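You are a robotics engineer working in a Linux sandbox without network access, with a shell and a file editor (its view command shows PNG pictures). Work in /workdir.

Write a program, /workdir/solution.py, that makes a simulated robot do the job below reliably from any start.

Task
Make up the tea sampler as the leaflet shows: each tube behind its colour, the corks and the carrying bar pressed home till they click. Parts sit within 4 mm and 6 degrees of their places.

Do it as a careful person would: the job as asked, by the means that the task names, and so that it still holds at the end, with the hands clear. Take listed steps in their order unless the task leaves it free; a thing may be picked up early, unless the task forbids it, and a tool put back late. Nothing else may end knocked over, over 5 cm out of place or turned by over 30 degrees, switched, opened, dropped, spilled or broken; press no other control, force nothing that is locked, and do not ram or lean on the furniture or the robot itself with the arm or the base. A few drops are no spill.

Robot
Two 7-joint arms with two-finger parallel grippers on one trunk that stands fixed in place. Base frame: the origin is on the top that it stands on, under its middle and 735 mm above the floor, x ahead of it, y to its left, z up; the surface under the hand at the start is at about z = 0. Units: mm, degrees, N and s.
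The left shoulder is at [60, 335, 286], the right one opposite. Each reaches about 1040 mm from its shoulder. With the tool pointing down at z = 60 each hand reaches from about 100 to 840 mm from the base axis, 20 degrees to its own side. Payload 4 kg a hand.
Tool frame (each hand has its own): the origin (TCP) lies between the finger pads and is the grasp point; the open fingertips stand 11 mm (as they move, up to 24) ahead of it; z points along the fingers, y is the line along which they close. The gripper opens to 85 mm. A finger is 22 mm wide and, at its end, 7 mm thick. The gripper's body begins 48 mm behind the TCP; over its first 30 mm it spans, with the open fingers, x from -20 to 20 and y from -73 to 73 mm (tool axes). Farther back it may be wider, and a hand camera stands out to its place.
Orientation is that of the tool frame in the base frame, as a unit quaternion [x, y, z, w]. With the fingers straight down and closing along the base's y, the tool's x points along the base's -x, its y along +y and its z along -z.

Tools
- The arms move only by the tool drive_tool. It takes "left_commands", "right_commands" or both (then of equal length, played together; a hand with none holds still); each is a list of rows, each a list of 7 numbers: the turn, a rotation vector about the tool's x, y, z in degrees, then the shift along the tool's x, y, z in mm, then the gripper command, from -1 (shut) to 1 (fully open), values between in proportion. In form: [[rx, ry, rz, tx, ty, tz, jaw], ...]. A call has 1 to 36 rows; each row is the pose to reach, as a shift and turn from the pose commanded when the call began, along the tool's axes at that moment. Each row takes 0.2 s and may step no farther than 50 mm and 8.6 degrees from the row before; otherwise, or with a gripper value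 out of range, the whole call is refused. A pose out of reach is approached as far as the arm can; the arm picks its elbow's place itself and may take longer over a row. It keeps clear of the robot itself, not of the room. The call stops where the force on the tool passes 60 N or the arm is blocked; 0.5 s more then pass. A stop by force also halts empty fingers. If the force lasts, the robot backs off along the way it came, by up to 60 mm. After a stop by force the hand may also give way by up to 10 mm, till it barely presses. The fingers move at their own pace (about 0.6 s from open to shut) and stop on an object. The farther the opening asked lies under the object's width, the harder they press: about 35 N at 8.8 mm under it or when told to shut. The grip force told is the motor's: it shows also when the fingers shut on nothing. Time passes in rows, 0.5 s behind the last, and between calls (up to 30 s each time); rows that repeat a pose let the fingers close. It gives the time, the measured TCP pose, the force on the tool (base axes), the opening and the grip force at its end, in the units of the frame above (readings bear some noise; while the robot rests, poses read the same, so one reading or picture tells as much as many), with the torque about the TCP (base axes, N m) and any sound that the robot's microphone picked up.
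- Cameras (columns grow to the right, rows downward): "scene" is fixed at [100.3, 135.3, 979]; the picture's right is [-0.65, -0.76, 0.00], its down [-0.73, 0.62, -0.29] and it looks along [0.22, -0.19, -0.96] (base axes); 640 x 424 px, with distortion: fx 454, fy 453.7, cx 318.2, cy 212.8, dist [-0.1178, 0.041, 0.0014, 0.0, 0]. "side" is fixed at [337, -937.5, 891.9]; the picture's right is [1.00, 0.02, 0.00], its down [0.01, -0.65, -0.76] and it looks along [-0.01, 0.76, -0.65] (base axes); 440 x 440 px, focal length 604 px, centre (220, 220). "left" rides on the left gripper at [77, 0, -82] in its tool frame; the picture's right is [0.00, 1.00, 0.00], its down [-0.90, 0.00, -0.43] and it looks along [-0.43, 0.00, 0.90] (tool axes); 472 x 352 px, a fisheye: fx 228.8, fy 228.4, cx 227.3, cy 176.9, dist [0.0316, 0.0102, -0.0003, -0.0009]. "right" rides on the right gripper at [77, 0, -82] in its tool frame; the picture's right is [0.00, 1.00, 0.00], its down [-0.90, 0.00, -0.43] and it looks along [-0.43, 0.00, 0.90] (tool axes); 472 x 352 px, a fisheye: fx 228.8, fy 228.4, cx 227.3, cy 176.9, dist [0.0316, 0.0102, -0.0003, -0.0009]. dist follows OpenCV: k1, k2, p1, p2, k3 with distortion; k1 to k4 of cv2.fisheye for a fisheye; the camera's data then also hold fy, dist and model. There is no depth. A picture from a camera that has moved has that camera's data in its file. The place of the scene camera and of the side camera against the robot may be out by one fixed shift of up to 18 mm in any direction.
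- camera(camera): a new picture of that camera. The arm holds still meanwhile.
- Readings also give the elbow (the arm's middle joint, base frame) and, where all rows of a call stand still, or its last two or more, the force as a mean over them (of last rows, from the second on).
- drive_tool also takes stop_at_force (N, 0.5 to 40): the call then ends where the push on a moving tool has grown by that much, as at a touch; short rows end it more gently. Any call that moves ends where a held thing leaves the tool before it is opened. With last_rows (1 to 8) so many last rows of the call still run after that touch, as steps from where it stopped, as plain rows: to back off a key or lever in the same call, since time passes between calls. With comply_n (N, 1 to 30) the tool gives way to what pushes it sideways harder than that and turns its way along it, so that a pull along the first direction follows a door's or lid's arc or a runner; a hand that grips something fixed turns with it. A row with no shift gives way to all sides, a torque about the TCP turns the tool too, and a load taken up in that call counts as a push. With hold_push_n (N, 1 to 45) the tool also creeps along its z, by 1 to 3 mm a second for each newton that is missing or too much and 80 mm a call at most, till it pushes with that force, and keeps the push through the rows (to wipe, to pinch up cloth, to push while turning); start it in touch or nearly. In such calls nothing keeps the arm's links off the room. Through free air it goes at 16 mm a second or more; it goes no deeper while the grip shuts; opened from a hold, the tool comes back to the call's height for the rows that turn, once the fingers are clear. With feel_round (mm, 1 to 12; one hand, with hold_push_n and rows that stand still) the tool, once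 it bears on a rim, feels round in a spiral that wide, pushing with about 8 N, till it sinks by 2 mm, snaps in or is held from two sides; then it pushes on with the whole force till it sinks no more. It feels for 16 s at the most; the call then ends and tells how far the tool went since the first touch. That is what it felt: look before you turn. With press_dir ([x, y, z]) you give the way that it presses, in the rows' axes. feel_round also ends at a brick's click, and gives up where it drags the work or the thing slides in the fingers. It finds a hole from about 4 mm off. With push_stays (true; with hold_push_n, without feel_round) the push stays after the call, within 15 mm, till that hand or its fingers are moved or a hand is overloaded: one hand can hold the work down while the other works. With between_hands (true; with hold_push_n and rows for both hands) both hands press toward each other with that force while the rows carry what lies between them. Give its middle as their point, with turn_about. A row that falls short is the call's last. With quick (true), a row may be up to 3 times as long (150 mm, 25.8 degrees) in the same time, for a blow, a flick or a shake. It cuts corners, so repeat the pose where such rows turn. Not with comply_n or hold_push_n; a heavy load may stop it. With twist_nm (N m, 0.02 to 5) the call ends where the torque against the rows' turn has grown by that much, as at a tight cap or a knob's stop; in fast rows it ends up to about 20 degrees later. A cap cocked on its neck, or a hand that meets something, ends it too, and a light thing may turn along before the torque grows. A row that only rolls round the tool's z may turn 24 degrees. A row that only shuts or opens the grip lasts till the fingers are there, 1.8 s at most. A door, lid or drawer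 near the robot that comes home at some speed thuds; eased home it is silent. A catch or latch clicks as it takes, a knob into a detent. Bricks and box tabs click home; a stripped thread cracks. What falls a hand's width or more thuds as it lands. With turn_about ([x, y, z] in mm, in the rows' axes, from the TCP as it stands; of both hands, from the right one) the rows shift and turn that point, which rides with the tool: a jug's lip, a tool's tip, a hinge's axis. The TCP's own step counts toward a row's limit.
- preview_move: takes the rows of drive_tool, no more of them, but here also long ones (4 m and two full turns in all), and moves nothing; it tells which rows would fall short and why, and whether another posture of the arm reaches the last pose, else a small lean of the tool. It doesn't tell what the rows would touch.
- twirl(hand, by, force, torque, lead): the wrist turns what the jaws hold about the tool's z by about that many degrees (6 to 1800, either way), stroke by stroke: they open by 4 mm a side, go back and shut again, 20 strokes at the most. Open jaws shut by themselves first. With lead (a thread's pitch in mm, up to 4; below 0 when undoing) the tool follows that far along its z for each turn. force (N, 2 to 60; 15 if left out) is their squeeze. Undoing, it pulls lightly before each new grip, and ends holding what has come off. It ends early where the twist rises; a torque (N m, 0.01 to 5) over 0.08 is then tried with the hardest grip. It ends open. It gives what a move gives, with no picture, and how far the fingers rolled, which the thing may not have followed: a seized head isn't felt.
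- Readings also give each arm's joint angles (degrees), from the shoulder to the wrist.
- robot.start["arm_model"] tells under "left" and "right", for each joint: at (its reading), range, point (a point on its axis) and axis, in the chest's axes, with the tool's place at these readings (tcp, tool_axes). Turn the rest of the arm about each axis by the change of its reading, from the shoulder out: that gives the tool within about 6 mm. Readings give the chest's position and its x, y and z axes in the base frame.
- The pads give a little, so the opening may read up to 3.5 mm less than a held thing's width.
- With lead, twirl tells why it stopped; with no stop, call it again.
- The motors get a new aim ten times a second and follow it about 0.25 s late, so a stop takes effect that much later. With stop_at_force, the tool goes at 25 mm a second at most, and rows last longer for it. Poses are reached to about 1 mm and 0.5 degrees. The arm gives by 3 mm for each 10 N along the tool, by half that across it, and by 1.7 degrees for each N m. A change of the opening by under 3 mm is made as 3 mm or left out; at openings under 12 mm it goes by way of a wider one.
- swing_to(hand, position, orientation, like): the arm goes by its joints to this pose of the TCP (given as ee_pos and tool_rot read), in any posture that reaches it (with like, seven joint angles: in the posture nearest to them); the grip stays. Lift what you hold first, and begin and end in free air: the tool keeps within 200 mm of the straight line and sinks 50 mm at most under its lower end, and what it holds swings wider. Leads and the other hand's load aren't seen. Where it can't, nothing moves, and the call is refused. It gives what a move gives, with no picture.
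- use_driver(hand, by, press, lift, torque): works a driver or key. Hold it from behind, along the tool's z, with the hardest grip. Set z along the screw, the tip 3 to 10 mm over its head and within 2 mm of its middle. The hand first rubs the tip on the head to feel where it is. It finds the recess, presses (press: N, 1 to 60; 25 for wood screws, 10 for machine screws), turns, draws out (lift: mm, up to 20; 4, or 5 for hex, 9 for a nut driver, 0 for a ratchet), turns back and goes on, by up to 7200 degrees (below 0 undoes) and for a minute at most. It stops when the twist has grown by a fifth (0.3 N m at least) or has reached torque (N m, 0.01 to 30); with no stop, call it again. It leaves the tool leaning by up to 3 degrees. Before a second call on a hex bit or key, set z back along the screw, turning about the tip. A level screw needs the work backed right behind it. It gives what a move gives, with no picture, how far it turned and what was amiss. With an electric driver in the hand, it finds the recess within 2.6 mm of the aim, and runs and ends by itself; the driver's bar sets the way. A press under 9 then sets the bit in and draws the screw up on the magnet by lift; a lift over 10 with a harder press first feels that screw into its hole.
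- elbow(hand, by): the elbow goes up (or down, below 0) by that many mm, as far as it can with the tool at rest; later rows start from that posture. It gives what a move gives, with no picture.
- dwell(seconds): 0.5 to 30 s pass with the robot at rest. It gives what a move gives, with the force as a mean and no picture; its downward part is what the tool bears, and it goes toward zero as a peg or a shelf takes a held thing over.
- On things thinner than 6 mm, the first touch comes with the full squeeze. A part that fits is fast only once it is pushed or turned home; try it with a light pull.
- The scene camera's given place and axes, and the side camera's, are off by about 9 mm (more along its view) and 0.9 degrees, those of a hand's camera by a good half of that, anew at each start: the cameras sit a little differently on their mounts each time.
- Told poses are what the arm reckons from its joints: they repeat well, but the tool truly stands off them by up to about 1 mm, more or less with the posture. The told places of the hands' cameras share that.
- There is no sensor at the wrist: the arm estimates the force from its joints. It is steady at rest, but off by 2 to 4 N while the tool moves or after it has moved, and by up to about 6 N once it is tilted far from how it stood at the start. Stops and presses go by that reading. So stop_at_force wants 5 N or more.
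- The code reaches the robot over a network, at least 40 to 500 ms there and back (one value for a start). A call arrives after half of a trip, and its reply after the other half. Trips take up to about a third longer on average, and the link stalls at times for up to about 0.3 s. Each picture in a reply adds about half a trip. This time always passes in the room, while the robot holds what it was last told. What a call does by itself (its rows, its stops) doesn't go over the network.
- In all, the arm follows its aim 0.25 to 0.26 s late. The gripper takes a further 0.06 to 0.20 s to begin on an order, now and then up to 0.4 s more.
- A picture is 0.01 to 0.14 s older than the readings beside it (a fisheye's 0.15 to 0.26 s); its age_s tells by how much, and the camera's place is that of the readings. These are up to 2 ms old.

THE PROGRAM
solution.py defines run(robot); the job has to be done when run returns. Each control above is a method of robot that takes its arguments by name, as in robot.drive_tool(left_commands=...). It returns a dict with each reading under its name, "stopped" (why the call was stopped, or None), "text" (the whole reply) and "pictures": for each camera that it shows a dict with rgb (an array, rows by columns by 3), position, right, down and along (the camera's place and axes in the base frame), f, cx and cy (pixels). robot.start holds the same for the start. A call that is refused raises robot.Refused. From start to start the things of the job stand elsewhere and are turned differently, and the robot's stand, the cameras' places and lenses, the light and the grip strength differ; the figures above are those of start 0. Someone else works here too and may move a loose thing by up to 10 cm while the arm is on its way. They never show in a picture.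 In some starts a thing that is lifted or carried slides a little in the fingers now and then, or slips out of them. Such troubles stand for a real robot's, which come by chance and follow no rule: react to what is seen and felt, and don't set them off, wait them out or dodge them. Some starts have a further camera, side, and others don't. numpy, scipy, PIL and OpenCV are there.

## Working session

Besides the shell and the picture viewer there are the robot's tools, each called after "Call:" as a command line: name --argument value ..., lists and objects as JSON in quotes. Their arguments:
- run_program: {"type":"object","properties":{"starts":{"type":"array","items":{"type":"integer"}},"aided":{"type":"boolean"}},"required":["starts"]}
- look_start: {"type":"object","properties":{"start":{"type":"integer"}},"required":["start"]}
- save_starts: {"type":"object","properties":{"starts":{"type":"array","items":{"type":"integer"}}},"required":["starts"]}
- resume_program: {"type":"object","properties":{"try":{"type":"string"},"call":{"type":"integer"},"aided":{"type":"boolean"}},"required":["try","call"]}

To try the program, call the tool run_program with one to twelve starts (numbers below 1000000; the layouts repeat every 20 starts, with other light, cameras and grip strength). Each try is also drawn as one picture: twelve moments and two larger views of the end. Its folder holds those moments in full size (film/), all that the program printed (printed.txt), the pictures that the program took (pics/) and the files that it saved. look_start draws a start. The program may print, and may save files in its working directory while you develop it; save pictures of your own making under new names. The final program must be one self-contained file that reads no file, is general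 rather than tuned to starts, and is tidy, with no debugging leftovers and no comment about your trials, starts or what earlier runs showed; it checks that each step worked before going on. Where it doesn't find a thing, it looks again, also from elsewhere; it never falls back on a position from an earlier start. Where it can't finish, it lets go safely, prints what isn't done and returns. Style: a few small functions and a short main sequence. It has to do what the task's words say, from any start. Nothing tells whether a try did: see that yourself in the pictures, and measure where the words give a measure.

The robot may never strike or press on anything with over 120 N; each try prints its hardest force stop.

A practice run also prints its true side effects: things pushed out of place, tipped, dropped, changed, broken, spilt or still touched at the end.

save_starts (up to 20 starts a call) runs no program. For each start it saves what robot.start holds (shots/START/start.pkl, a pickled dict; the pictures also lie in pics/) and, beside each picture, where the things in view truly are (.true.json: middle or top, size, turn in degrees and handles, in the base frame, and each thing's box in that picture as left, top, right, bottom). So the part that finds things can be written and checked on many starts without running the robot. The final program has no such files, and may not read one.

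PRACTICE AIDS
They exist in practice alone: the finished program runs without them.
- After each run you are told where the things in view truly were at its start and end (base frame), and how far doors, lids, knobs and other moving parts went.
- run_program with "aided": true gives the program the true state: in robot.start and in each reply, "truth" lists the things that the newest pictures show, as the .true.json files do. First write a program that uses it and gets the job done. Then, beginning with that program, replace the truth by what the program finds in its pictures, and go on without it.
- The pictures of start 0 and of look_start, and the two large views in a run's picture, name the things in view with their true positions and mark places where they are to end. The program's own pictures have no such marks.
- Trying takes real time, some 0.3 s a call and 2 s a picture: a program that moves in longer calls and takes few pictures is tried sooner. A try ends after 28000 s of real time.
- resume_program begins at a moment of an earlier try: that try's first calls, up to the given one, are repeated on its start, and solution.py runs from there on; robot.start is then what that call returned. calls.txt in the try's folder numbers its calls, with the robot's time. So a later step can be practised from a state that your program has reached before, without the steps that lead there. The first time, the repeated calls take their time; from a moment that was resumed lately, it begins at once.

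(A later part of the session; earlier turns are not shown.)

Call:
run_program --starts '[220,221,222,223,224,225,226,227,228,229,230,231]'

```text
start 220: the program ran to its end; ended at 748 s after 372 calls; force stops 0; side effects: none; picture: runs/061_start220/film.png
truly, at the start (base frame, mm): hole plate middle [311.0, -4.0, 21.0], turned -90.0 degrees; green tea tube middle [291.0, 196.0, 57.0], turned -90.0 degrees; yellow tea tube middle [291.0, 316.0, 57.0], turned -90.0 degrees; red tea tube middle [391.0, 226.0, 57.0], turned -90.0 degrees; blue tea tube middle [291.0, 256.0, 57.0], turned -90.0 degrees; white tea tube middle [391.0, 286.0, 57.0], turned -90.0 degrees; cork middle [297.0, -191.0, 22.0], turned 29.0 degrees; cork middle [301.0, -264.0, 22.0], turned -90.0 degrees; cork middle [301.0, -324.0, 22.0], turned -90.0 degrees; cork middle [381.0, -234.0, 22.0], turned -90.0 degrees; cork middle [381.0, -294.0, 22.0], turned -90.0 degrees; carrying bar middle [241.0, -4.0, 26.0], turned -90.0 degrees; sampler leaflet middle [614.0, -133.0, 133.0], turned -90.0 degrees; sampler rack middle [413.0, -4.0, 79.0], turned -90.0 degrees; sampler work board middle [351.0, -4.0, 16.0], turned -90.0 degrees
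truly, at the end (base frame, mm): hole plate middle [421.0, -3.0, 71.0], turned -90.0 degrees; green tea tube middle [421.0, 83.0, 75.0], turned -101.0 degrees; yellow tea tube middle [421.0, 40.0, 75.0], turned -90.0 degrees; red tea tube middle [422.0, -3.0, 75.0], turned -90.0 degrees; blue tea tube middle [421.0, -46.0, 75.0], turned -82.0 degrees; white tea tube middle [421.0, -90.0, 75.0], turned -90.0 degrees; cork middle [421.0, -90.0, 123.0], turned 29.0 degrees; cork middle [422.0, -3.0, 123.0], turned -90.0 degrees; cork middle [421.0, 83.0, 123.0], turned -90.0 degrees; cork middle [421.0, -46.0, 123.0], turned -90.0 degrees; cork middle [421.0, 40.0, 123.0], turned -90.0 degrees; carrying bar middle [421.0, -4.0, 147.0], turned -90.0 degrees; sampler leaflet middle [614.0, -133.0, 133.0], turned -90.0 degrees; sampler work board middle [351.0, -4.0, 16.0], turned -90.0 degrees; sampler rack middle [414.0, -4.0, 79.0], turned -90.0 degrees
All parts are in their places.

start 221: the program ran to its end; ended at 614 s after 348 calls; force stops 0; side effects: none; picture: runs/061_start221/film.png
truly, at the start (base frame, mm): hole plate middle [317.0, 30.0, 21.0], turned -82.0 degrees; green tea tube middle [291.0, 246.0, 57.0], turned -90.0 degrees; yellow tea tube middle [291.0, 366.0, 57.0], turned -90.0 degrees; red tea tube middle [391.0, 276.0, 57.0], turned -90.0 degrees; blue tea tube middle [291.0, 306.0, 57.0], turned -90.0 degrees; white tea tube middle [391.0, 336.0, 57.0], turned -90.0 degrees; cork middle [315.0, -146.0, 22.0], turned -95.0 degrees; cork middle [301.0, -214.0, 22.0], turned -90.0 degrees; cork middle [301.0, -274.0, 22.0], turned -90.0 degrees; cork middle [381.0, -184.0, 22.0], turned -90.0 degrees; cork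 middle [381.0, -244.0, 22.0], turned -90.0 degrees; carrying bar middle [241.0, 46.0, 26.0], turned -90.0 degrees; sampler rack middle [414.0, 46.0, 79.0], turned -90.0 degrees; sampler work board middle [351.0, 46.0, 16.0], turned -90.0 degrees; sampler leaflet middle [627.0, -57.0, 133.0], turned -90.0 degrees
truly, at the end (base frame, mm): hole plate middle [422.0, 47.0, 71.0], turned -90.0 degrees; green tea tube middle [421.0, 132.0, 75.0], turned -90.0 degrees; yellow tea tube middle [422.0, 89.0, 75.0], turned -90.0 degrees; red tea tube middle [422.0, 46.0, 75.0], turned -90.0 degrees; blue tea tube middle [421.0, 3.0, 75.0], turned -90.0 degrees; white tea tube middle [422.0, -40.0, 75.0], turned -90.0 degrees; cork middle [421.0, 3.0, 123.0], turned -95.0 degrees; cork middle [422.0, 89.0, 123.0], turned -90.0 degrees; cork middle [421.0, 132.0, 123.0], turned -90.0 degrees; cork middle [422.0, -40.0, 123.0], turned -90.0 degrees; cork middle [422.0, 46.0, 123.0], turned -90.0 degrees; carrying bar middle [421.0, 46.0, 147.0], turned -90.0 degrees; sampler leaflet middle [627.0, -57.0, 133.0], turned -90.0 degrees; sampler work board middle [351.0, 46.0, 16.0], turned -90.0 degrees; sampler rack middle [414.0, 46.0, 79.0], turned -90.0 degrees
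All parts are in their places.

start 222: the program ran to its end; ended at 652 s after 345 calls; force stops 0; side effects: none; picture: runs/061_start222/film.png
truly, at the start (base frame, mm): hole plate middle [289.0, -1.0, 21.0], turned 91.0 degrees; green tea tube middle [291.0, 196.0, 57.0], turned -90.0 degrees; yellow tea tube middle [291.0, 316.0, 57.0], turned -90.0 degrees; red tea tube middle [391.0, 226.0, 57.0], turned -90.0 degrees; blue tea tube middle [291.0, 256.0, 57.0], turned -90.0 degrees; white tea tube middle [391.0, 286.0, 57.0], turned -90.0 degrees; cork middle [301.0, -204.0, 22.0], turned -90.0 degrees; cork middle [301.0, -264.0, 22.0], turned -90.0 degrees; cork middle [295.0, -309.0, 22.0], turned 176.0 degrees; cork middle [381.0, -234.0, 22.0], turned -90.0 degrees; cork middle [381.0, -294.0, 22.0], turned -90.0 degrees; carrying bar middle [241.0, -4.0, 26.0], turned -90.0 degrees; sampler leaflet middle [617.0, -142.0, 133.0], turned -90.0 degrees; sampler rack middle [413.0, -4.0, 79.0], turned -90.0 degrees; sampler work board middle [351.0, -4.0, 16.0], turned -90.0 degrees
truly, at the end (base frame, mm): hole plate middle [422.0, -4.0, 71.0], turned 90.0 degrees; green tea tube middle [421.0, 82.0, 75.0], turned -90.0 degrees; yellow tea tube middle [421.0, 39.0, 75.0], turned -90.0 degrees; red tea tube middle [422.0, -4.0, 75.0], turned -90.0 degrees; blue tea tube middle [422.0, -47.0, 75.0], turned -90.0 degrees; white tea tube middle [422.0, -90.0, 75.0], turned -90.0 degrees; cork middle [422.0, -4.0, 123.0], turned -90.0 degrees; cork middle [422.0, -90.0, 123.0], turned -90.0 degrees; cork middle [421.0, 82.0, 123.0], turned 175.0 degrees; cork middle [422.0, -47.0, 123.0], turned -90.0 degrees; cork middle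 [421.0, 39.0, 123.0], turned -90.0 degrees; carrying bar middle [421.0, -4.0, 147.0], turned -90.0 degrees; sampler leaflet middle [617.0, -142.0, 133.0], turned -90.0 degrees; sampler work board middle [351.0, -4.0, 16.0], turned -90.0 degrees; sampler rack middle [414.0, -4.0, 79.0], turned -90.0 degrees
All parts are in their places.

start 223: the program ran to its end; ended at 588 s after 353 calls; force stops 0; side effects: none; picture: runs/061_start223/film.png
truly, at the start (base frame, mm): hole plate middle [308.0, 21.0, 21.0], turned -98.0 degrees; green tea tube middle [291.0, 196.0, 57.0], turned -90.0 degrees; yellow tea tube middle [291.0, 316.0, 57.0], turned -90.0 degrees; red tea tube middle [391.0, 226.0, 57.0], turned -90.0 degrees; blue tea tube middle [291.0, 256.0, 57.0], turned -90.0 degrees; white tea tube middle [391.0, 286.0, 57.0], turned -90.0 degrees; cork middle [319.0, -193.0, 22.0], turned -76.0 degrees; cork middle [315.0, -255.0, 22.0], turned 52.0 degrees; cork middle [301.0, -324.0, 22.0], turned -90.0 degrees; cork middle [381.0, -234.0, 22.0], turned -90.0 degrees; cork middle [381.0, -294.0, 22.0], turned -90.0 degrees; carrying bar middle [241.0, -4.0, 26.0], turned -90.0 degrees; sampler leaflet middle [620.0, -163.0, 133.0], turned -89.0 degrees; sampler work board middle [351.0, -4.0, 16.0], turned -90.0 degrees; sampler rack middle [413.0, -4.0, 79.0], turned -90.0 degrees
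truly, at the end (base frame, mm): hole plate middle [421.0, -3.0, 71.0], turned -90.0 degrees; green tea tube middle [422.0, 82.0, 75.0], turned -83.0 degrees; yellow tea tube middle [422.0, 40.0, 75.0], turned -90.0 degrees; red tea tube middle [421.0, -4.0, 75.0], turned -90.0 degrees; blue tea tube middle [422.0, -47.0, 75.0], turned -83.0 degrees; white tea tube middle [421.0, -90.0, 75.0], turned -80.0 degrees; cork middle [422.0, -47.0, 123.0], turned -76.0 degrees; cork middle [422.0, 40.0, 123.0], turned 61.0 degrees; cork middle [422.0, 82.0, 123.0], turned -90.0 degrees; cork middle [421.0, -90.0, 123.0], turned -90.0 degrees; cork middle [421.0, -4.0, 123.0], turned -90.0 degrees; carrying bar middle [421.0, -4.0, 147.0], turned -90.0 degrees; sampler leaflet middle [620.0, -163.0, 133.0], turned -89.0 degrees; sampler work board middle [351.0, -4.0, 16.0], turned -90.0 degrees; sampler rack middle [414.0, -4.0, 79.0], turned -90.0 degrees
All parts are in their places.

start 224: the program ran to its end; ended at 590 s after 361 calls; force stops 0; side effects: none; picture: runs/061_start224/film.png
truly, at the start (base frame, mm): hole plate middle [311.0, -4.0, 21.0], turned -90.0 degrees; green tea tube middle [291.0, 196.0, 57.0], turned -90.0 degrees; yellow tea tube middle [291.0, 316.0, 57.0], turned -90.0 degrees; red tea tube middle [391.0, 226.0, 57.0], turned -90.0 degrees; blue tea tube middle [291.0, 256.0, 57.0], turned -90.0 degrees; white tea tube middle [391.0, 286.0, 57.0], turned -90.0 degrees; cork middle [305.0, -213.0, 22.0], turned 85.0 degrees; cork middle [301.0, -264.0, 22.0], turned -90.0 degrees; cork middle [301.0, -324.0, 22.0], turned -90.0 degrees; cork middle [376.0, -223.0, 22.0], turned 115.0 degrees; cork middle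 [381.0, -294.0, 22.0], turned -90.0 degrees; carrying bar middle [241.0, -4.0, 26.0], turned -90.0 degrees; sampler leaflet middle [615.0, -144.0, 133.0], turned -90.0 degrees; sampler rack middle [414.0, -4.0, 79.0], turned -90.0 degrees; sampler work board middle [351.0, -4.0, 16.0], turned -90.0 degrees
truly, at the end (base frame, mm): hole plate middle [422.0, -4.0, 71.0], turned -90.0 degrees; green tea tube middle [421.0, 82.0, 75.0], turned -90.0 degrees; yellow tea tube middle [422.0, 39.0, 75.0], turned -90.0 degrees; red tea tube middle [421.0, -4.0, 75.0], turned -90.0 degrees; blue tea tube middle [422.0, -47.0, 75.0], turned -90.0 degrees; white tea tube middle [422.0, -90.0, 75.0], turned -90.0 degrees; cork middle [422.0, 39.0, 123.0], turned 68.0 degrees; cork middle [422.0, -47.0, 123.0], turned -90.0 degrees; cork middle [421.0, -4.0, 123.0], turned -15.0 degrees; cork middle [422.0, -90.0, 123.0], turned 115.0 degrees; cork middle [421.0, 82.0, 123.0], turned -90.0 degrees; carrying bar middle [421.0, -4.0, 147.0], turned -90.0 degrees; sampler leaflet middle [615.0, -144.0, 133.0], turned -90.0 degrees; sampler work board middle [351.0, -4.0, 16.0], turned -90.0 degrees; sampler rack middle [414.0, -4.0, 79.0], turned -90.0 degrees
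cork: the fingers missed it
All parts are in their places.

start 225: the program ran to its end; ended at 669 s after 345 calls; force stops 0; side effects: none; picture: runs/061_start225/film.png
truly, at the start (base frame, mm): hole plate middle [330.0, 9.0, 18.0], turned -89.0 degrees; green tea tube middle [291.0, 246.0, 57.0], turned -90.0 degrees; yellow tea tube middle [291.0, 366.0, 57.0], turned -90.0 degrees; red tea tube middle [391.0, 276.0, 57.0], turned -90.0 degrees; blue tea tube middle [291.0, 306.0, 57.0], turned -90.0 degrees; white tea tube middle [391.0, 336.0, 57.0], turned -90.0 degrees; cork middle [292.0, -160.0, 22.0], turned 127.0 degrees; cork middle [301.0, -214.0, 22.0], turned -90.0 degrees; cork middle [283.0, -269.0, 22.0], turned 51.0 degrees; cork middle [381.0, -184.0, 22.0], turned -90.0 degrees; cork middle [381.0, -244.0, 22.0], turned -90.0 degrees; carrying bar middle [241.0, 46.0, 26.0], turned -90.0 degrees; sampler work board middle [351.0, 46.0, 16.0], turned -90.0 degrees; sampler rack middle [414.0, 46.0, 79.0], turned -90.0 degrees; sampler leaflet middle [623.0, -84.0, 133.0], turned -89.0 degrees
truly, at the end (base frame, mm): hole plate middle [421.0, 47.0, 71.0], turned -90.0 degrees; green tea tube middle [422.0, 133.0, 75.0], turned -90.0 degrees; yellow tea tube middle [421.0, 89.0, 75.0], turned -90.0 degrees; red tea tube middle [421.0, 46.0, 75.0], turned -90.0 degrees; blue tea tube middle [421.0, 3.0, 75.0], turned -90.0 degrees; white tea tube middle [421.0, -40.0, 75.0], turned -90.0 degrees; cork middle [421.0, 3.0, 123.0], turned 127.0 degrees; cork middle [421.0, 89.0, 123.0], turned -90.0 degrees; cork middle [422.0, 133.0, 123.0], turned 21.0 degrees; cork middle [421.0, -40.0, 123.0], turned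 -90.0 degrees; cork middle [421.0, 46.0, 123.0], turned -90.0 degrees; carrying bar middle [421.0, 46.0, 147.0], turned -90.0 degrees; sampler leaflet middle [623.0, -84.0, 133.0], turned -89.0 degrees; sampler work board middle [351.0, 46.0, 16.0], turned -90.0 degrees; sampler rack middle [414.0, 46.0, 79.0], turned -90.0 degrees
All parts are in their places.

start 226: the program ran to its end; ended at 615 s after 344 calls; force stops 0; side effects: none; picture: runs/061_start226/film.png
truly, at the start (base frame, mm): hole plate middle [311.0, -54.0, 21.0], turned -90.0 degrees; green tea tube middle [291.0, 146.0, 57.0], turned -90.0 degrees; yellow tea tube middle [291.0, 266.0, 57.0], turned -90.0 degrees; red tea tube middle [391.0, 176.0, 57.0], turned -90.0 degrees; blue tea tube middle [291.0, 206.0, 57.0], turned -90.0 degrees; white tea tube middle [391.0, 236.0, 57.0], turned -90.0 degrees; cork middle [301.0, -254.0, 22.0], turned -90.0 degrees; cork middle [316.0, -316.0, 22.0], turned -94.0 degrees; cork middle [301.0, -374.0, 22.0], turned -90.0 degrees; cork middle [378.0, -295.0, 22.0], turned 24.0 degrees; cork middle [381.0, -344.0, 22.0], turned -90.0 degrees; carrying bar middle [241.0, -54.0, 26.0], turned -90.0 degrees; sampler leaflet middle [622.0, -205.0, 133.0], turned -91.0 degrees; sampler rack middle [413.0, -54.0, 79.0], turned -90.0 degrees; sampler work board middle [351.0, -54.0, 16.0], turned -90.0 degrees
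truly, at the end (base frame, mm): hole plate middle [421.0, -54.0, 71.0], turned -90.0 degrees; green tea tube middle [421.0, 32.0, 75.0], turned -90.0 degrees; yellow tea tube middle [421.0, -11.0, 75.0], turned -90.0 degrees; red tea tube middle [421.0, -54.0, 75.0], turned -90.0 degrees; blue tea tube middle [421.0, -97.0, 75.0], turned -90.0 degrees; white tea tube middle [422.0, -140.0, 75.0], turned -90.0 degrees; cork middle [422.0, -140.0, 123.0], turned -90.0 degrees; cork middle [421.0, -11.0, 123.0], turned -95.0 degrees; cork middle [421.0, 32.0, 123.0], turned -90.0 degrees; cork middle [421.0, -97.0, 123.0], turned 25.0 degrees; cork middle [421.0, -54.0, 123.0], turned -90.0 degrees; carrying bar middle [421.0, -54.0, 147.0], turned -90.0 degrees; sampler leaflet middle [622.0, -205.0, 133.0], turned -91.0 degrees; sampler work board middle [351.0, -54.0, 16.0], turned -90.0 degrees; sampler rack middle [414.0, -54.0, 79.0], turned -90.0 degrees
All parts are in their places.

start 227: the program ran to its end; ended at 548 s after 349 calls; force stops 0; side effects: none; picture: runs/061_start227/film.png
truly, at the start (base frame, mm): hole plate middle [311.0, -4.0, 21.0], turned -90.0 degrees; green tea tube middle [291.0, 196.0, 57.0], turned -90.0 degrees; yellow tea tube middle [291.0, 316.0, 57.0], turned -90.0 degrees; red tea tube middle [391.0, 226.0, 57.0], turned -90.0 degrees; blue tea tube middle [291.0, 256.0, 57.0], turned -90.0 degrees; white tea tube middle [391.0, 286.0, 57.0], turned -90.0 degrees; cork middle [303.0, -187.0, 22.0], turned -71.0 degrees; cork middle [320.0, -257.0, 22.0], turned -145.0 degrees; cork middle [301.0, -324.0, 22.0], turned -90.0 degrees; cork middle [381.0, -234.0, 22.0], turned -90.0 degrees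; cork middle [381.0, -294.0, 22.0], turned -90.0 degrees; carrying bar middle [241.0, -4.0, 26.0], turned -90.0 degrees; sampler rack middle [413.0, -4.0, 79.0], turned -90.0 degrees; sampler leaflet middle [616.0, -124.0, 133.0], turned -90.0 degrees; sampler work board middle [351.0, -4.0, 16.0], turned -90.0 degrees
truly, at the end (base frame, mm): hole plate middle [421.0, -3.0, 71.0], turned -90.0 degrees; green tea tube middle [422.0, 82.0, 75.0], turned -90.0 degrees; yellow tea tube middle [421.0, 39.0, 75.0], turned -90.0 degrees; red tea tube middle [422.0, -4.0, 75.0], turned -90.0 degrees; blue tea tube middle [421.0, -47.0, 75.0], turned -89.0 degrees; white tea tube middle [421.0, -90.0, 75.0], turned -90.0 degrees; cork middle [422.0, 82.0, 123.0], turned -148.0 degrees; cork middle [421.0, -47.0, 123.0], turned -145.0 degrees; cork middle [421.0, 39.0, 123.0], turned -90.0 degrees; cork middle [421.0, -90.0, 123.0], turned -90.0 degrees; cork middle [422.0, -4.0, 123.0], turned -90.0 degrees; carrying bar middle [421.0, -4.0, 147.0], turned -90.0 degrees; sampler leaflet middle [616.0, -124.0, 133.0], turned -90.0 degrees; sampler work board middle [351.0, -4.0, 16.0], turned -90.0 degrees; sampler rack middle [414.0, -4.0, 79.0], turned -90.0 degrees
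All parts are in their places.

start 228: the program ran to its end; ended at 613 s after 362 calls; force stops 0; side effects: none; picture: runs/061_start228/film.png
truly, at the start (base frame, mm): hole plate middle [261.0, 63.0, 21.0], turned 99.0 degrees; green tea tube middle [241.0, 246.0, 57.0], turned -90.0 degrees; yellow tea tube middle [241.0, 366.0, 57.0], turned -90.0 degrees; red tea tube middle [341.0, 276.0, 57.0], turned -90.0 degrees; blue tea tube middle [241.0, 306.0, 57.0], turned -90.0 degrees; white tea tube middle [341.0, 336.0, 57.0], turned -90.0 degrees; cork middle [251.0, -154.0, 22.0], turned -90.0 degrees; cork middle [251.0, -214.0, 22.0], turned -90.0 degrees; cork middle [251.0, -274.0, 22.0], turned -90.0 degrees; cork middle [331.0, -184.0, 22.0], turned -90.0 degrees; cork middle [331.0, -244.0, 22.0], turned -90.0 degrees; carrying bar middle [191.0, 46.0, 26.0], turned -90.0 degrees; sampler leaflet middle [567.0, -100.0, 133.0], turned -91.0 degrees; sampler rack middle [364.0, 46.0, 79.0], turned -90.0 degrees; sampler work board middle [301.0, 46.0, 16.0], turned -90.0 degrees
truly, at the end (base frame, mm): hole plate middle [371.0, 47.0, 71.0], turned 90.0 degrees; green tea tube middle [372.0, 132.0, 75.0], turned -90.0 degrees; yellow tea tube middle [372.0, 89.0, 75.0], turned -90.0 degrees; red tea tube middle [371.0, 47.0, 75.0], turned -90.0 degrees; blue tea tube middle [372.0, 4.0, 75.0], turned -90.0 degrees; white tea tube middle [372.0, -40.0, 75.0], turned -90.0 degrees; cork middle [372.0, 4.0, 123.0], turned -90.0 degrees; cork middle [372.0, 89.0, 123.0], turned -151.0 degrees; cork middle [372.0, 132.0, 123.0], turned -135.0 degrees; cork middle [372.0, -40.0, 123.0], turned -90.0 degrees; cork middle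 [371.0, 47.0, 123.0], turned -90.0 degrees; carrying bar middle [371.0, 46.0, 147.0], turned -90.0 degrees; sampler leaflet middle [567.0, -100.0, 133.0], turned -91.0 degrees; sampler work board middle [301.0, 46.0, 16.0], turned -90.0 degrees; sampler rack middle [364.0, 46.0, 79.0], turned -90.0 degrees
All parts are in their places.

start 229: the program ran to its end; ended at 665 s after 348 calls; force stops 0; side effects: none; picture: runs/061_start229/film.png
truly, at the start (base frame, mm): hole plate middle [261.0, 46.0, 21.0], turned -90.0 degrees; green tea tube middle [241.0, 246.0, 57.0], turned -90.0 degrees; yellow tea tube middle [241.0, 366.0, 57.0], turned -90.0 degrees; red tea tube middle [341.0, 276.0, 57.0], turned -90.0 degrees; blue tea tube middle [241.0, 306.0, 57.0], turned -90.0 degrees; white tea tube middle [341.0, 336.0, 57.0], turned -90.0 degrees; cork middle [251.0, -154.0, 22.0], turned -90.0 degrees; cork middle [259.0, -214.0, 22.0], turned -33.0 degrees; cork middle [251.0, -274.0, 22.0], turned -90.0 degrees; cork middle [331.0, -184.0, 22.0], turned -90.0 degrees; cork middle [341.0, -235.0, 22.0], turned -87.0 degrees; carrying bar middle [191.0, 46.0, 26.0], turned -90.0 degrees; sampler rack middle [364.0, 46.0, 79.0], turned -90.0 degrees; sampler leaflet middle [566.0, -74.0, 133.0], turned -90.0 degrees; sampler work board middle [301.0, 46.0, 16.0], turned -90.0 degrees
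truly, at the end (base frame, mm): hole plate middle [371.0, 47.0, 71.0], turned -90.0 degrees; green tea tube middle [371.0, 132.0, 75.0], turned -90.0 degrees; yellow tea tube middle [371.0, 89.0, 75.0], turned -90.0 degrees; red tea tube middle [372.0, 46.0, 75.0], turned -90.0 degrees; blue tea tube middle [372.0, 3.0, 75.0], turned -90.0 degrees; white tea tube middle [371.0, -40.0, 75.0], turned -90.0 degrees; cork middle [372.0, 3.0, 123.0], turned -90.0 degrees; cork middle [371.0, 89.0, 123.0], turned -78.0 degrees; cork middle [371.0, 132.0, 123.0], turned -150.0 degrees; cork middle [371.0, -40.0, 123.0], turned -90.0 degrees; cork middle [372.0, 46.0, 123.0], turned -86.0 degrees; carrying bar middle [371.0, 46.0, 147.0], turned -90.0 degrees; sampler leaflet middle [566.0, -74.0, 133.0], turned -90.0 degrees; sampler work board middle [301.0, 46.0, 16.0], turned -90.0 degrees; sampler rack middle [364.0, 46.0, 79.0], turned -90.0 degrees
All parts are in their places.

start 230: the program ran to its end; ended at 585 s after 353 calls; force stops 0; side effects: none; picture: runs/061_start230/film.png
truly, at the start (base frame, mm): hole plate middle [311.0, -104.0, 21.0], turned -90.0 degrees; green tea tube middle [291.0, 96.0, 57.0], turned -90.0 degrees; yellow tea tube middle [291.0, 216.0, 57.0], turned -90.0 degrees; red tea tube middle [391.0, 126.0, 57.0], turned -90.0 degrees; blue tea tube middle [291.0, 156.0, 57.0], turned -90.0 degrees; white tea tube middle [391.0, 186.0, 57.0], turned -90.0 degrees; cork middle [301.0, -304.0, 22.0], turned -90.0 degrees; cork middle [301.0, -364.0, 22.0], turned -90.0 degrees; cork middle [301.0, -424.0, 22.0], turned -90.0 degrees; cork middle [381.0, -334.0, 22.0], turned -90.0 degrees; cork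 middle [381.0, -394.0, 22.0], turned -90.0 degrees; carrying bar middle [241.0, -104.0, 26.0], turned -90.0 degrees; sampler leaflet middle [626.0, -223.0, 133.0], turned -91.0 degrees; sampler rack middle [413.0, -104.0, 79.0], turned -90.0 degrees; sampler work board middle [351.0, -104.0, 16.0], turned -90.0 degrees
truly, at the end (base frame, mm): hole plate middle [422.0, -103.0, 71.0], turned -90.0 degrees; green tea tube middle [422.0, -17.0, 75.0], turned -90.0 degrees; yellow tea tube middle [422.0, -61.0, 75.0], turned -90.0 degrees; red tea tube middle [422.0, -103.0, 75.0], turned -90.0 degrees; blue tea tube middle [422.0, -147.0, 75.0], turned -90.0 degrees; white tea tube middle [422.0, -190.0, 75.0], turned -90.0 degrees; cork middle [422.0, -147.0, 123.0], turned -90.0 degrees; cork middle [422.0, -61.0, 123.0], turned -90.0 degrees; cork middle [422.0, -17.0, 123.0], turned -90.0 degrees; cork middle [422.0, -190.0, 123.0], turned -90.0 degrees; cork middle [422.0, -103.0, 123.0], turned -90.0 degrees; carrying bar middle [421.0, -104.0, 147.0], turned -90.0 degrees; sampler leaflet middle [626.0, -223.0, 133.0], turned -91.0 degrees; sampler work board middle [351.0, -104.0, 16.0], turned -90.0 degrees; sampler rack middle [414.0, -104.0, 79.0], turned -90.0 degrees
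All parts are in their places.

start 231: the program ran to its end; ended at 603 s after 345 calls; force stops 0; side effects: none; picture: runs/061_start231/film.png
truly, at the start (base frame, mm): hole plate middle [263.0, 13.0, 21.0], turned -92.0 degrees; green tea tube middle [241.0, 196.0, 57.0], turned -90.0 degrees; yellow tea tube middle [241.0, 316.0, 57.0], turned -90.0 degrees; red tea tube middle [341.0, 226.0, 57.0], turned -90.0 degrees; blue tea tube middle [241.0, 256.0, 57.0], turned -90.0 degrees; white tea tube middle [341.0, 286.0, 57.0], turned -90.0 degrees; cork middle [236.0, -194.0, 22.0], turned -42.0 degrees; cork middle [251.0, -264.0, 22.0], turned -90.0 degrees; cork middle [251.0, -324.0, 22.0], turned -90.0 degrees; cork middle [331.0, -234.0, 22.0], turned -90.0 degrees; cork middle [331.0, -294.0, 22.0], turned -90.0 degrees; carrying bar middle [191.0, -4.0, 26.0], turned -90.0 degrees; sampler leaflet middle [574.0, -116.0, 133.0], turned -92.0 degrees; sampler rack middle [363.0, -4.0, 79.0], turned -90.0 degrees; sampler work board middle [301.0, -4.0, 16.0], turned -90.0 degrees
truly, at the end (base frame, mm): hole plate middle [371.0, -3.0, 71.0], turned -90.0 degrees; green tea tube middle [371.0, 82.0, 75.0], turned -90.0 degrees; yellow tea tube middle [371.0, 39.0, 75.0], turned -90.0 degrees; red tea tube middle [372.0, -3.0, 75.0], turned -90.0 degrees; blue tea tube middle [372.0, -47.0, 75.0], turned -90.0 degrees; white tea tube middle [372.0, -90.0, 75.0], turned -90.0 degrees; cork middle [372.0, -47.0, 123.0], turned -117.0 degrees; cork middle [372.0, -3.0, 123.0], turned -151.0 degrees; cork middle [371.0, 82.0, 123.0], turned -135.0 degrees; cork middle [372.0, -90.0, 123.0], turned -90.0 degrees; cork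 middle [371.0, 39.0, 123.0], turned -90.0 degrees; carrying bar middle [371.0, -4.0, 147.0], turned -90.0 degrees; sampler leaflet middle [574.0, -116.0, 133.0], turned -92.0 degrees; sampler work board middle [301.0, -4.0, 16.0], turned -90.0 degrees; sampler rack middle [364.0, -4.0, 79.0], turned -90.0 degrees
All parts are in their places.
```

Call:
run_program --starts '[232,233,234,235,236,237,238,239]'

```text
start 232: the program ran to its end; ended at 712 s after 415 calls; force stops 0; side effects: none; picture: runs/062_start232/film.png
truly, at the start (base frame, mm): hole plate middle [311.0, -4.0, 21.0], turned -90.0 degrees; green tea tube middle [291.0, 196.0, 57.0], turned -90.0 degrees; yellow tea tube middle [291.0, 316.0, 57.0], turned -90.0 degrees; red tea tube middle [391.0, 226.0, 57.0], turned -90.0 degrees; blue tea tube middle [291.0, 256.0, 57.0], turned -90.0 degrees; white tea tube middle [391.0, 286.0, 57.0], turned -90.0 degrees; cork middle [301.0, -204.0, 22.0], turned -90.0 degrees; cork middle [301.0, -264.0, 22.0], turned -90.0 degrees; cork middle [288.0, -308.0, 22.0], turned 1.0 degrees; cork middle [381.0, -234.0, 22.0], turned -90.0 degrees; cork middle [381.0, -294.0, 22.0], turned -90.0 degrees; carrying bar middle [241.0, -4.0, 26.0], turned -90.0 degrees; sampler leaflet middle [623.0, -101.0, 133.0], turned -89.0 degrees; sampler rack middle [413.0, -4.0, 79.0], turned -90.0 degrees; sampler work board middle [351.0, -4.0, 16.0], turned -90.0 degrees
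truly, at the end (base frame, mm): hole plate middle [422.0, -4.0, 71.0], turned -90.0 degrees; green tea tube middle [421.0, 82.0, 75.0], turned -90.0 degrees; yellow tea tube middle [421.0, 39.0, 75.0], turned -90.0 degrees; red tea tube middle [422.0, -4.0, 75.0], turned -90.0 degrees; blue tea tube middle [422.0, -47.0, 75.0], turned -90.0 degrees; white tea tube middle [421.0, -90.0, 75.0], turned -90.0 degrees; cork middle [422.0, -4.0, 123.0], turned -106.0 degrees; cork middle [422.0, -47.0, 123.0], turned -90.0 degrees; cork middle [421.0, 82.0, 123.0], turned -149.0 degrees; cork middle [421.0, -90.0, 123.0], turned -90.0 degrees; cork middle [421.0, 39.0, 123.0], turned -90.0 degrees; carrying bar middle [421.0, -4.0, 147.0], turned -90.0 degrees; sampler leaflet middle [623.0, -101.0, 133.0], turned -89.0 degrees; sampler work board middle [351.0, -4.0, 16.0], turned -90.0 degrees; sampler rack middle [413.0, -4.0, 79.0], turned -90.0 degrees
cork: none is in sight
cork: none is in sight
All parts are in their places.

start 233: the program ran to its end; ended at 588 s after 352 calls; force stops 0; side effects: none; picture: runs/062_start233/film.png
truly, at the start (base frame, mm): hole plate middle [311.0, -4.0, 21.0], turned -90.0 degrees; green tea tube middle [291.0, 196.0, 57.0], turned -90.0 degrees; yellow tea tube middle [291.0, 316.0, 57.0], turned -90.0 degrees; red tea tube middle [391.0, 226.0, 57.0], turned -90.0 degrees; blue tea tube middle [291.0, 256.0, 57.0], turned -90.0 degrees; white tea tube middle [391.0, 286.0, 57.0], turned -90.0 degrees; cork middle [301.0, -204.0, 22.0], turned -90.0 degrees; cork middle [301.0, -264.0, 22.0], turned -90.0 degrees; cork middle [282.0, -326.0, 22.0], turned 99.0 degrees; cork middle [381.0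, -234.0, 22.0], turned -90.0 degrees; cork middle [365.0, -289.0, 22.0], turned -10.0 degrees; carrying bar middle [241.0, -4.0, 26.0], turned -90.0 degrees; sampler leaflet middle [627.0, -129.0, 133.0], turned -90.0 degrees; sampler rack middle [413.0, -4.0, 79.0], turned -90.0 degrees; sampler work board middle [351.0, -4.0, 16.0], turned -90.0 degrees
truly, at the end (base frame, mm): hole plate middle [421.0, -3.0, 71.0], turned -90.0 degrees; green tea tube middle [420.0, 82.0, 75.0], turned -90.0 degrees; yellow tea tube middle [421.0, 40.0, 75.0], turned -90.0 degrees; red tea tube middle [421.0, -4.0, 75.0], turned -90.0 degrees; blue tea tube middle [421.0, -46.0, 75.0], turned -91.0 degrees; white tea tube middle [422.0, -89.0, 75.0], turned -90.0 degrees; cork middle [421.0, -46.0, 123.0], turned -90.0 degrees; cork middle [421.0, -4.0, 123.0], turned -90.0 degrees; cork middle [420.0, 82.0, 123.0], turned 55.0 degrees; cork middle [422.0, -89.0, 123.0], turned -90.0 degrees; cork middle [421.0, 40.0, 123.0], turned -10.0 degrees; carrying bar middle [421.0, -4.0, 147.0], turned -90.0 degrees; sampler leaflet middle [627.0, -129.0, 133.0], turned -90.0 degrees; sampler work board middle [351.0, -4.0, 16.0], turned -90.0 degrees; sampler rack middle [414.0, -4.0, 79.0], turned -90.0 degrees
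All parts are in their places.

start 234: the program ran to its end; ended at 610 s after 344 calls; force stops 0; side effects: none; picture: runs/062_start234/film.png
truly, at the start (base frame, mm): hole plate middle [311.0, -54.0, 21.0], turned -90.0 degrees; green tea tube middle [291.0, 146.0, 57.0], turned -90.0 degrees; yellow tea tube middle [291.0, 266.0, 57.0], turned -90.0 degrees; red tea tube middle [391.0, 176.0, 57.0], turned -90.0 degrees; blue tea tube middle [291.0, 206.0, 57.0], turned -90.0 degrees; white tea tube middle [391.0, 236.0, 57.0], turned -90.0 degrees; cork middle [291.0, -247.0, 22.0], turned -4.0 degrees; cork middle [301.0, -314.0, 22.0], turned -90.0 degrees; cork middle [301.0, -374.0, 22.0], turned -90.0 degrees; cork middle [381.0, -284.0, 22.0], turned -90.0 degrees; cork middle [381.0, -344.0, 22.0], turned -90.0 degrees; carrying bar middle [241.0, -54.0, 26.0], turned -90.0 degrees; sampler leaflet middle [618.0, -156.0, 133.0], turned -91.0 degrees; sampler rack middle [413.0, -54.0, 79.0], turned -90.0 degrees; sampler work board middle [351.0, -54.0, 16.0], turned -90.0 degrees
truly, at the end (base frame, mm): hole plate middle [421.0, -53.0, 71.0], turned -89.0 degrees; green tea tube middle [420.0, 33.0, 75.0], turned -90.0 degrees; yellow tea tube middle [421.0, -11.0, 75.0], turned -102.0 degrees; red tea tube middle [421.0, -53.0, 75.0], turned -90.0 degrees; blue tea tube middle [421.0, -97.0, 75.0], turned -97.0 degrees; white tea tube middle [422.0, -140.0, 75.0], turned -90.0 degrees; cork middle [421.0, -97.0, 123.0], turned -4.0 degrees; cork middle [421.0, -11.0, 123.0], turned -90.0 degrees; cork middle [420.0, 33.0, 123.0], turned -90.0 degrees; cork middle [422.0, -140.0, 123.0], turned -90.0 degrees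; cork middle [421.0, -53.0, 123.0], turned -90.0 degrees; carrying bar middle [420.0, -54.0, 147.0], turned -90.0 degrees; sampler leaflet middle [618.0, -156.0, 133.0], turned -91.0 degrees; sampler work board middle [351.0, -54.0, 16.0], turned -90.0 degrees; sampler rack middle [412.0, -54.0, 79.0], turned -89.0 degrees
All parts are in their places.

start 235: the program ran to its end; ended at 536 s after 345 calls; force stops 0; side effects: none; picture: runs/062_start235/film.png
truly, at the start (base frame, mm): hole plate middle [311.0, -4.0, 21.0], turned -90.0 degrees; green tea tube middle [291.0, 196.0, 57.0], turned -90.0 degrees; yellow tea tube middle [291.0, 316.0, 57.0], turned -90.0 degrees; red tea tube middle [391.0, 226.0, 57.0], turned -90.0 degrees; blue tea tube middle [291.0, 256.0, 57.0], turned -90.0 degrees; white tea tube middle [391.0, 286.0, 57.0], turned -90.0 degrees; cork middle [301.0, -204.0, 22.0], turned -90.0 degrees; cork middle [301.0, -264.0, 22.0], turned -90.0 degrees; cork middle [306.0, -337.0, 22.0], turned 35.0 degrees; cork middle [381.0, -234.0, 22.0], turned -90.0 degrees; cork middle [381.0, -294.0, 22.0], turned -90.0 degrees; carrying bar middle [241.0, -4.0, 26.0], turned -90.0 degrees; sampler rack middle [413.0, -4.0, 79.0], turned -90.0 degrees; sampler work board middle [351.0, -4.0, 16.0], turned -90.0 degrees; sampler leaflet middle [624.0, -124.0, 133.0], turned -88.0 degrees
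truly, at the end (base frame, mm): hole plate middle [422.0, -4.0, 71.0], turned -90.0 degrees; green tea tube middle [421.0, 81.0, 75.0], turned -90.0 degrees; yellow tea tube middle [421.0, 39.0, 75.0], turned -89.0 degrees; red tea tube middle [422.0, -4.0, 75.0], turned -90.0 degrees; blue tea tube middle [422.0, -48.0, 75.0], turned -90.0 degrees; white tea tube middle [421.0, -91.0, 75.0], turned -90.0 degrees; cork middle [421.0, -91.0, 123.0], turned -90.0 degrees; cork middle [422.0, -4.0, 123.0], turned -90.0 degrees; cork middle [421.0, 81.0, 123.0], turned 35.0 degrees; cork middle [422.0, -48.0, 123.0], turned -90.0 degrees; cork middle [421.0, 39.0, 123.0], turned -89.0 degrees; carrying bar middle [421.0, -4.0, 147.0], turned -90.0 degrees; sampler leaflet middle [624.0, -124.0, 133.0], turned -88.0 degrees; sampler work board middle [351.0, -4.0, 16.0], turned -90.0 degrees; sampler rack middle [414.0, -4.0, 79.0], turned -90.0 degrees
All parts are in their places.

start 236: the program ran to its end; ended at 599 s after 352 calls; force stops 0; side effects: none; picture: runs/062_start236/film.png
truly, at the start (base frame, mm): hole plate middle [311.0, -104.0, 21.0], turned -90.0 degrees; green tea tube middle [291.0, 96.0, 57.0], turned -90.0 degrees; yellow tea tube middle [291.0, 216.0, 57.0], turned -90.0 degrees; red tea tube middle [391.0, 126.0, 57.0], turned -90.0 degrees; blue tea tube middle [291.0, 156.0, 57.0], turned -90.0 degrees; white tea tube middle [391.0, 186.0, 57.0], turned -90.0 degrees; cork middle [297.0, -316.0, 22.0], turned 103.0 degrees; cork middle [301.0, -364.0, 22.0], turned -90.0 degrees; cork middle [301.0, -424.0, 22.0], turned -90.0 degrees; cork middle [381.0, -334.0, 22.0], turned -90.0 degrees; cork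 middle [381.0, -394.0, 22.0], turned -90.0 degrees; carrying bar middle [241.0, -104.0, 26.0], turned -90.0 degrees; sampler leaflet middle [616.0, -224.0, 133.0], turned -90.0 degrees; sampler rack middle [414.0, -104.0, 79.0], turned -90.0 degrees; sampler work board middle [351.0, -104.0, 16.0], turned -90.0 degrees
truly, at the end (base frame, mm): hole plate middle [422.0, -103.0, 71.0], turned -90.0 degrees; green tea tube middle [422.0, -18.0, 75.0], turned -90.0 degrees; yellow tea tube middle [422.0, -61.0, 75.0], turned -90.0 degrees; red tea tube middle [422.0, -104.0, 75.0], turned -90.0 degrees; blue tea tube middle [422.0, -146.0, 75.0], turned -90.0 degrees; white tea tube middle [422.0, -190.0, 75.0], turned -90.0 degrees; cork middle [422.0, -190.0, 123.0], turned 88.0 degrees; cork middle [422.0, -61.0, 123.0], turned -90.0 degrees; cork middle [422.0, -18.0, 123.0], turned -90.0 degrees; cork middle [422.0, -146.0, 123.0], turned -98.0 degrees; cork middle [422.0, -104.0, 123.0], turned -90.0 degrees; carrying bar middle [421.0, -104.0, 147.0], turned -90.0 degrees; sampler leaflet middle [616.0, -224.0, 133.0], turned -90.0 degrees; sampler work board middle [351.0, -104.0, 16.0], turned -90.0 degrees; sampler rack middle [414.0, -104.0, 79.0], turned -90.0 degrees
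All parts are in their places.

start 237: the program ran to its end; ended at 612 s after 351 calls; force stops 0; side effects: none; picture: runs/062_start237/film.png
truly, at the start (base frame, mm): hole plate middle [311.0, -54.0, 21.0], turned -90.0 degrees; green tea tube middle [291.0, 146.0, 57.0], turned -90.0 degrees; yellow tea tube middle [291.0, 266.0, 57.0], turned -90.0 degrees; red tea tube middle [391.0, 176.0, 57.0], turned -90.0 degrees; blue tea tube middle [291.0, 206.0, 57.0], turned -90.0 degrees; white tea tube middle [391.0, 236.0, 57.0], turned -90.0 degrees; cork middle [301.0, -254.0, 22.0], turned -90.0 degrees; cork middle [301.0, -314.0, 22.0], turned -90.0 degrees; cork middle [319.0, -392.0, 22.0], turned 149.0 degrees; cork middle [397.0, -282.0, 22.0], turned 87.0 degrees; cork middle [388.0, -356.0, 22.0], turned -132.0 degrees; carrying bar middle [241.0, -54.0, 26.0], turned -90.0 degrees; sampler rack middle [414.0, -54.0, 79.0], turned -90.0 degrees; sampler leaflet middle [629.0, -171.0, 133.0], turned -89.0 degrees; sampler work board middle [351.0, -54.0, 16.0], turned -90.0 degrees
truly, at the end (base frame, mm): hole plate middle [422.0, -54.0, 71.0], turned -90.0 degrees; green tea tube middle [422.0, 32.0, 75.0], turned -90.0 degrees; yellow tea tube middle [422.0, -11.0, 75.0], turned -90.0 degrees; red tea tube middle [422.0, -54.0, 75.0], turned -90.0 degrees; blue tea tube middle [422.0, -97.0, 75.0], turned -90.0 degrees; white tea tube middle [422.0, -140.0, 75.0], turned -90.0 degrees; cork middle [422.0, -140.0, 123.0], turned -90.0 degrees; cork middle [422.0, -11.0, 123.0], turned -105.0 degrees; cork middle [422.0, 32.0, 123.0], turned 150.0 degrees; cork middle [422.0, -97.0, 123.0], turned 72.0 degrees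; cork middle [422.0, -54.0, 123.0], turned -132.0 degrees; carrying bar middle [421.0, -54.0, 147.0], turned -90.0 degrees; sampler leaflet middle [629.0, -171.0, 133.0], turned -89.0 degrees; sampler work board middle [351.0, -54.0, 16.0], turned -90.0 degrees; sampler rack middle [414.0, -54.0, 79.0], turned -90.0 degrees
All parts are in their places.

start 238: the program ran to its end; ended at 576 s after 348 calls; force stops 0; side effects: none; picture: runs/062_start238/film.png
truly, at the start (base frame, mm): hole plate middle [311.0, -4.0, 21.0], turned -90.0 degrees; green tea tube middle [291.0, 196.0, 57.0], turned -90.0 degrees; yellow tea tube middle [291.0, 316.0, 57.0], turned -90.0 degrees; red tea tube middle [391.0, 226.0, 57.0], turned -90.0 degrees; blue tea tube middle [291.0, 256.0, 57.0], turned -90.0 degrees; white tea tube middle [391.0, 286.0, 57.0], turned -90.0 degrees; cork middle [301.0, -204.0, 22.0], turned -90.0 degrees; cork middle [301.0, -264.0, 22.0], turned -90.0 degrees; cork middle [311.0, -334.0, 22.0], turned -151.0 degrees; cork middle [381.0, -234.0, 22.0], turned -90.0 degrees; cork middle [390.0, -296.0, 22.0], turned 145.0 degrees; carrying bar middle [241.0, -4.0, 26.0], turned -90.0 degrees; sampler leaflet middle [622.0, -141.0, 133.0], turned -88.0 degrees; sampler rack middle [413.0, -4.0, 79.0], turned -90.0 degrees; sampler work board middle [351.0, -4.0, 16.0], turned -90.0 degrees
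truly, at the end (base frame, mm): hole plate middle [422.0, -3.0, 71.0], turned -90.0 degrees; green tea tube middle [422.0, 82.0, 75.0], turned -90.0 degrees; yellow tea tube middle [421.0, 39.0, 75.0], turned -90.0 degrees; red tea tube middle [421.0, -4.0, 75.0], turned -89.0 degrees; blue tea tube middle [422.0, -47.0, 75.0], turned -90.0 degrees; white tea tube middle [421.0, -90.0, 75.0], turned -90.0 degrees; cork middle [422.0, -47.0, 123.0], turned -90.0 degrees; cork middle [421.0, -4.0, 123.0], turned -90.0 degrees; cork middle [422.0, 82.0, 123.0], turned -151.0 degrees; cork middle [421.0, -90.0, 123.0], turned -90.0 degrees; cork middle [421.0, 39.0, 123.0], turned 146.0 degrees; carrying bar middle [421.0, -4.0, 147.0], turned -90.0 degrees; sampler leaflet middle [622.0, -141.0, 133.0], turned -88.0 degrees; sampler work board middle [351.0, -4.0, 16.0], turned -90.0 degrees; sampler rack middle [414.0, -4.0, 79.0], turned -90.0 degrees
All parts are in their places.

start 239: the program ran to its end; ended at 685 s after 379 calls; force stops 0; side effects: none; picture: runs/062_start239/film.png
truly, at the start (base frame, mm): hole plate middle [311.0, -54.0, 21.0], turned -90.0 degrees; green tea tube middle [291.0, 146.0, 57.0], turned -90.0 degrees; yellow tea tube middle [291.0, 266.0, 57.0], turned -90.0 degrees; red tea tube middle [391.0, 176.0, 57.0], turned -90.0 degrees; blue tea tube middle [291.0, 206.0, 57.0], turned -90.0 degrees; white tea tube middle [391.0, 236.0, 57.0], turned -90.0 degrees; cork middle [289.0, -274.0, 22.0], turned 90.0 degrees; cork middle [301.0, -314.0, 22.0], turned -90.0 degrees; cork middle [301.0, -374.0, 22.0], turned -90.0 degrees; cork middle [381.0, -284.0, 22.0], turned -90.0 degrees; cork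 middle [387.0, -334.0, 22.0], turned -59.0 degrees; carrying bar middle [241.0, -54.0, 26.0], turned -90.0 degrees; sampler leaflet middle [626.0, -198.0, 133.0], turned -89.0 degrees; sampler rack middle [413.0, -54.0, 79.0], turned -90.0 degrees; sampler work board middle [351.0, -54.0, 16.0], turned -90.0 degrees
truly, at the end (base frame, mm): hole plate middle [422.0, -54.0, 71.0], turned -90.0 degrees; green tea tube middle [421.0, 31.0, 75.0], turned -90.0 degrees; yellow tea tube middle [421.0, -11.0, 75.0], turned -90.0 degrees; red tea tube middle [421.0, -54.0, 75.0], turned -90.0 degrees; blue tea tube middle [422.0, -97.0, 75.0], turned -90.0 degrees; white tea tube middle [422.0, -140.0, 75.0], turned -90.0 degrees; cork middle [421.0, -54.0, 123.0], turned 95.0 degrees; cork middle [421.0, -11.0, 123.0], turned -90.0 degrees; cork middle [421.0, 31.0, 123.0], turned -22.0 degrees; cork middle [422.0, -140.0, 123.0], turned -90.0 degrees; cork middle [422.0, -97.0, 123.0], turned -59.0 degrees; carrying bar middle [421.0, -54.0, 147.0], turned -90.0 degrees; sampler leaflet middle [626.0, -198.0, 133.0], turned -89.0 degrees; sampler work board middle [351.0, -54.0, 16.0], turned -90.0 degrees; sampler rack middle [414.0, -54.0, 79.0], turned -90.0 degrees
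cork: it slipped from the fingers
All parts are in their places.
```

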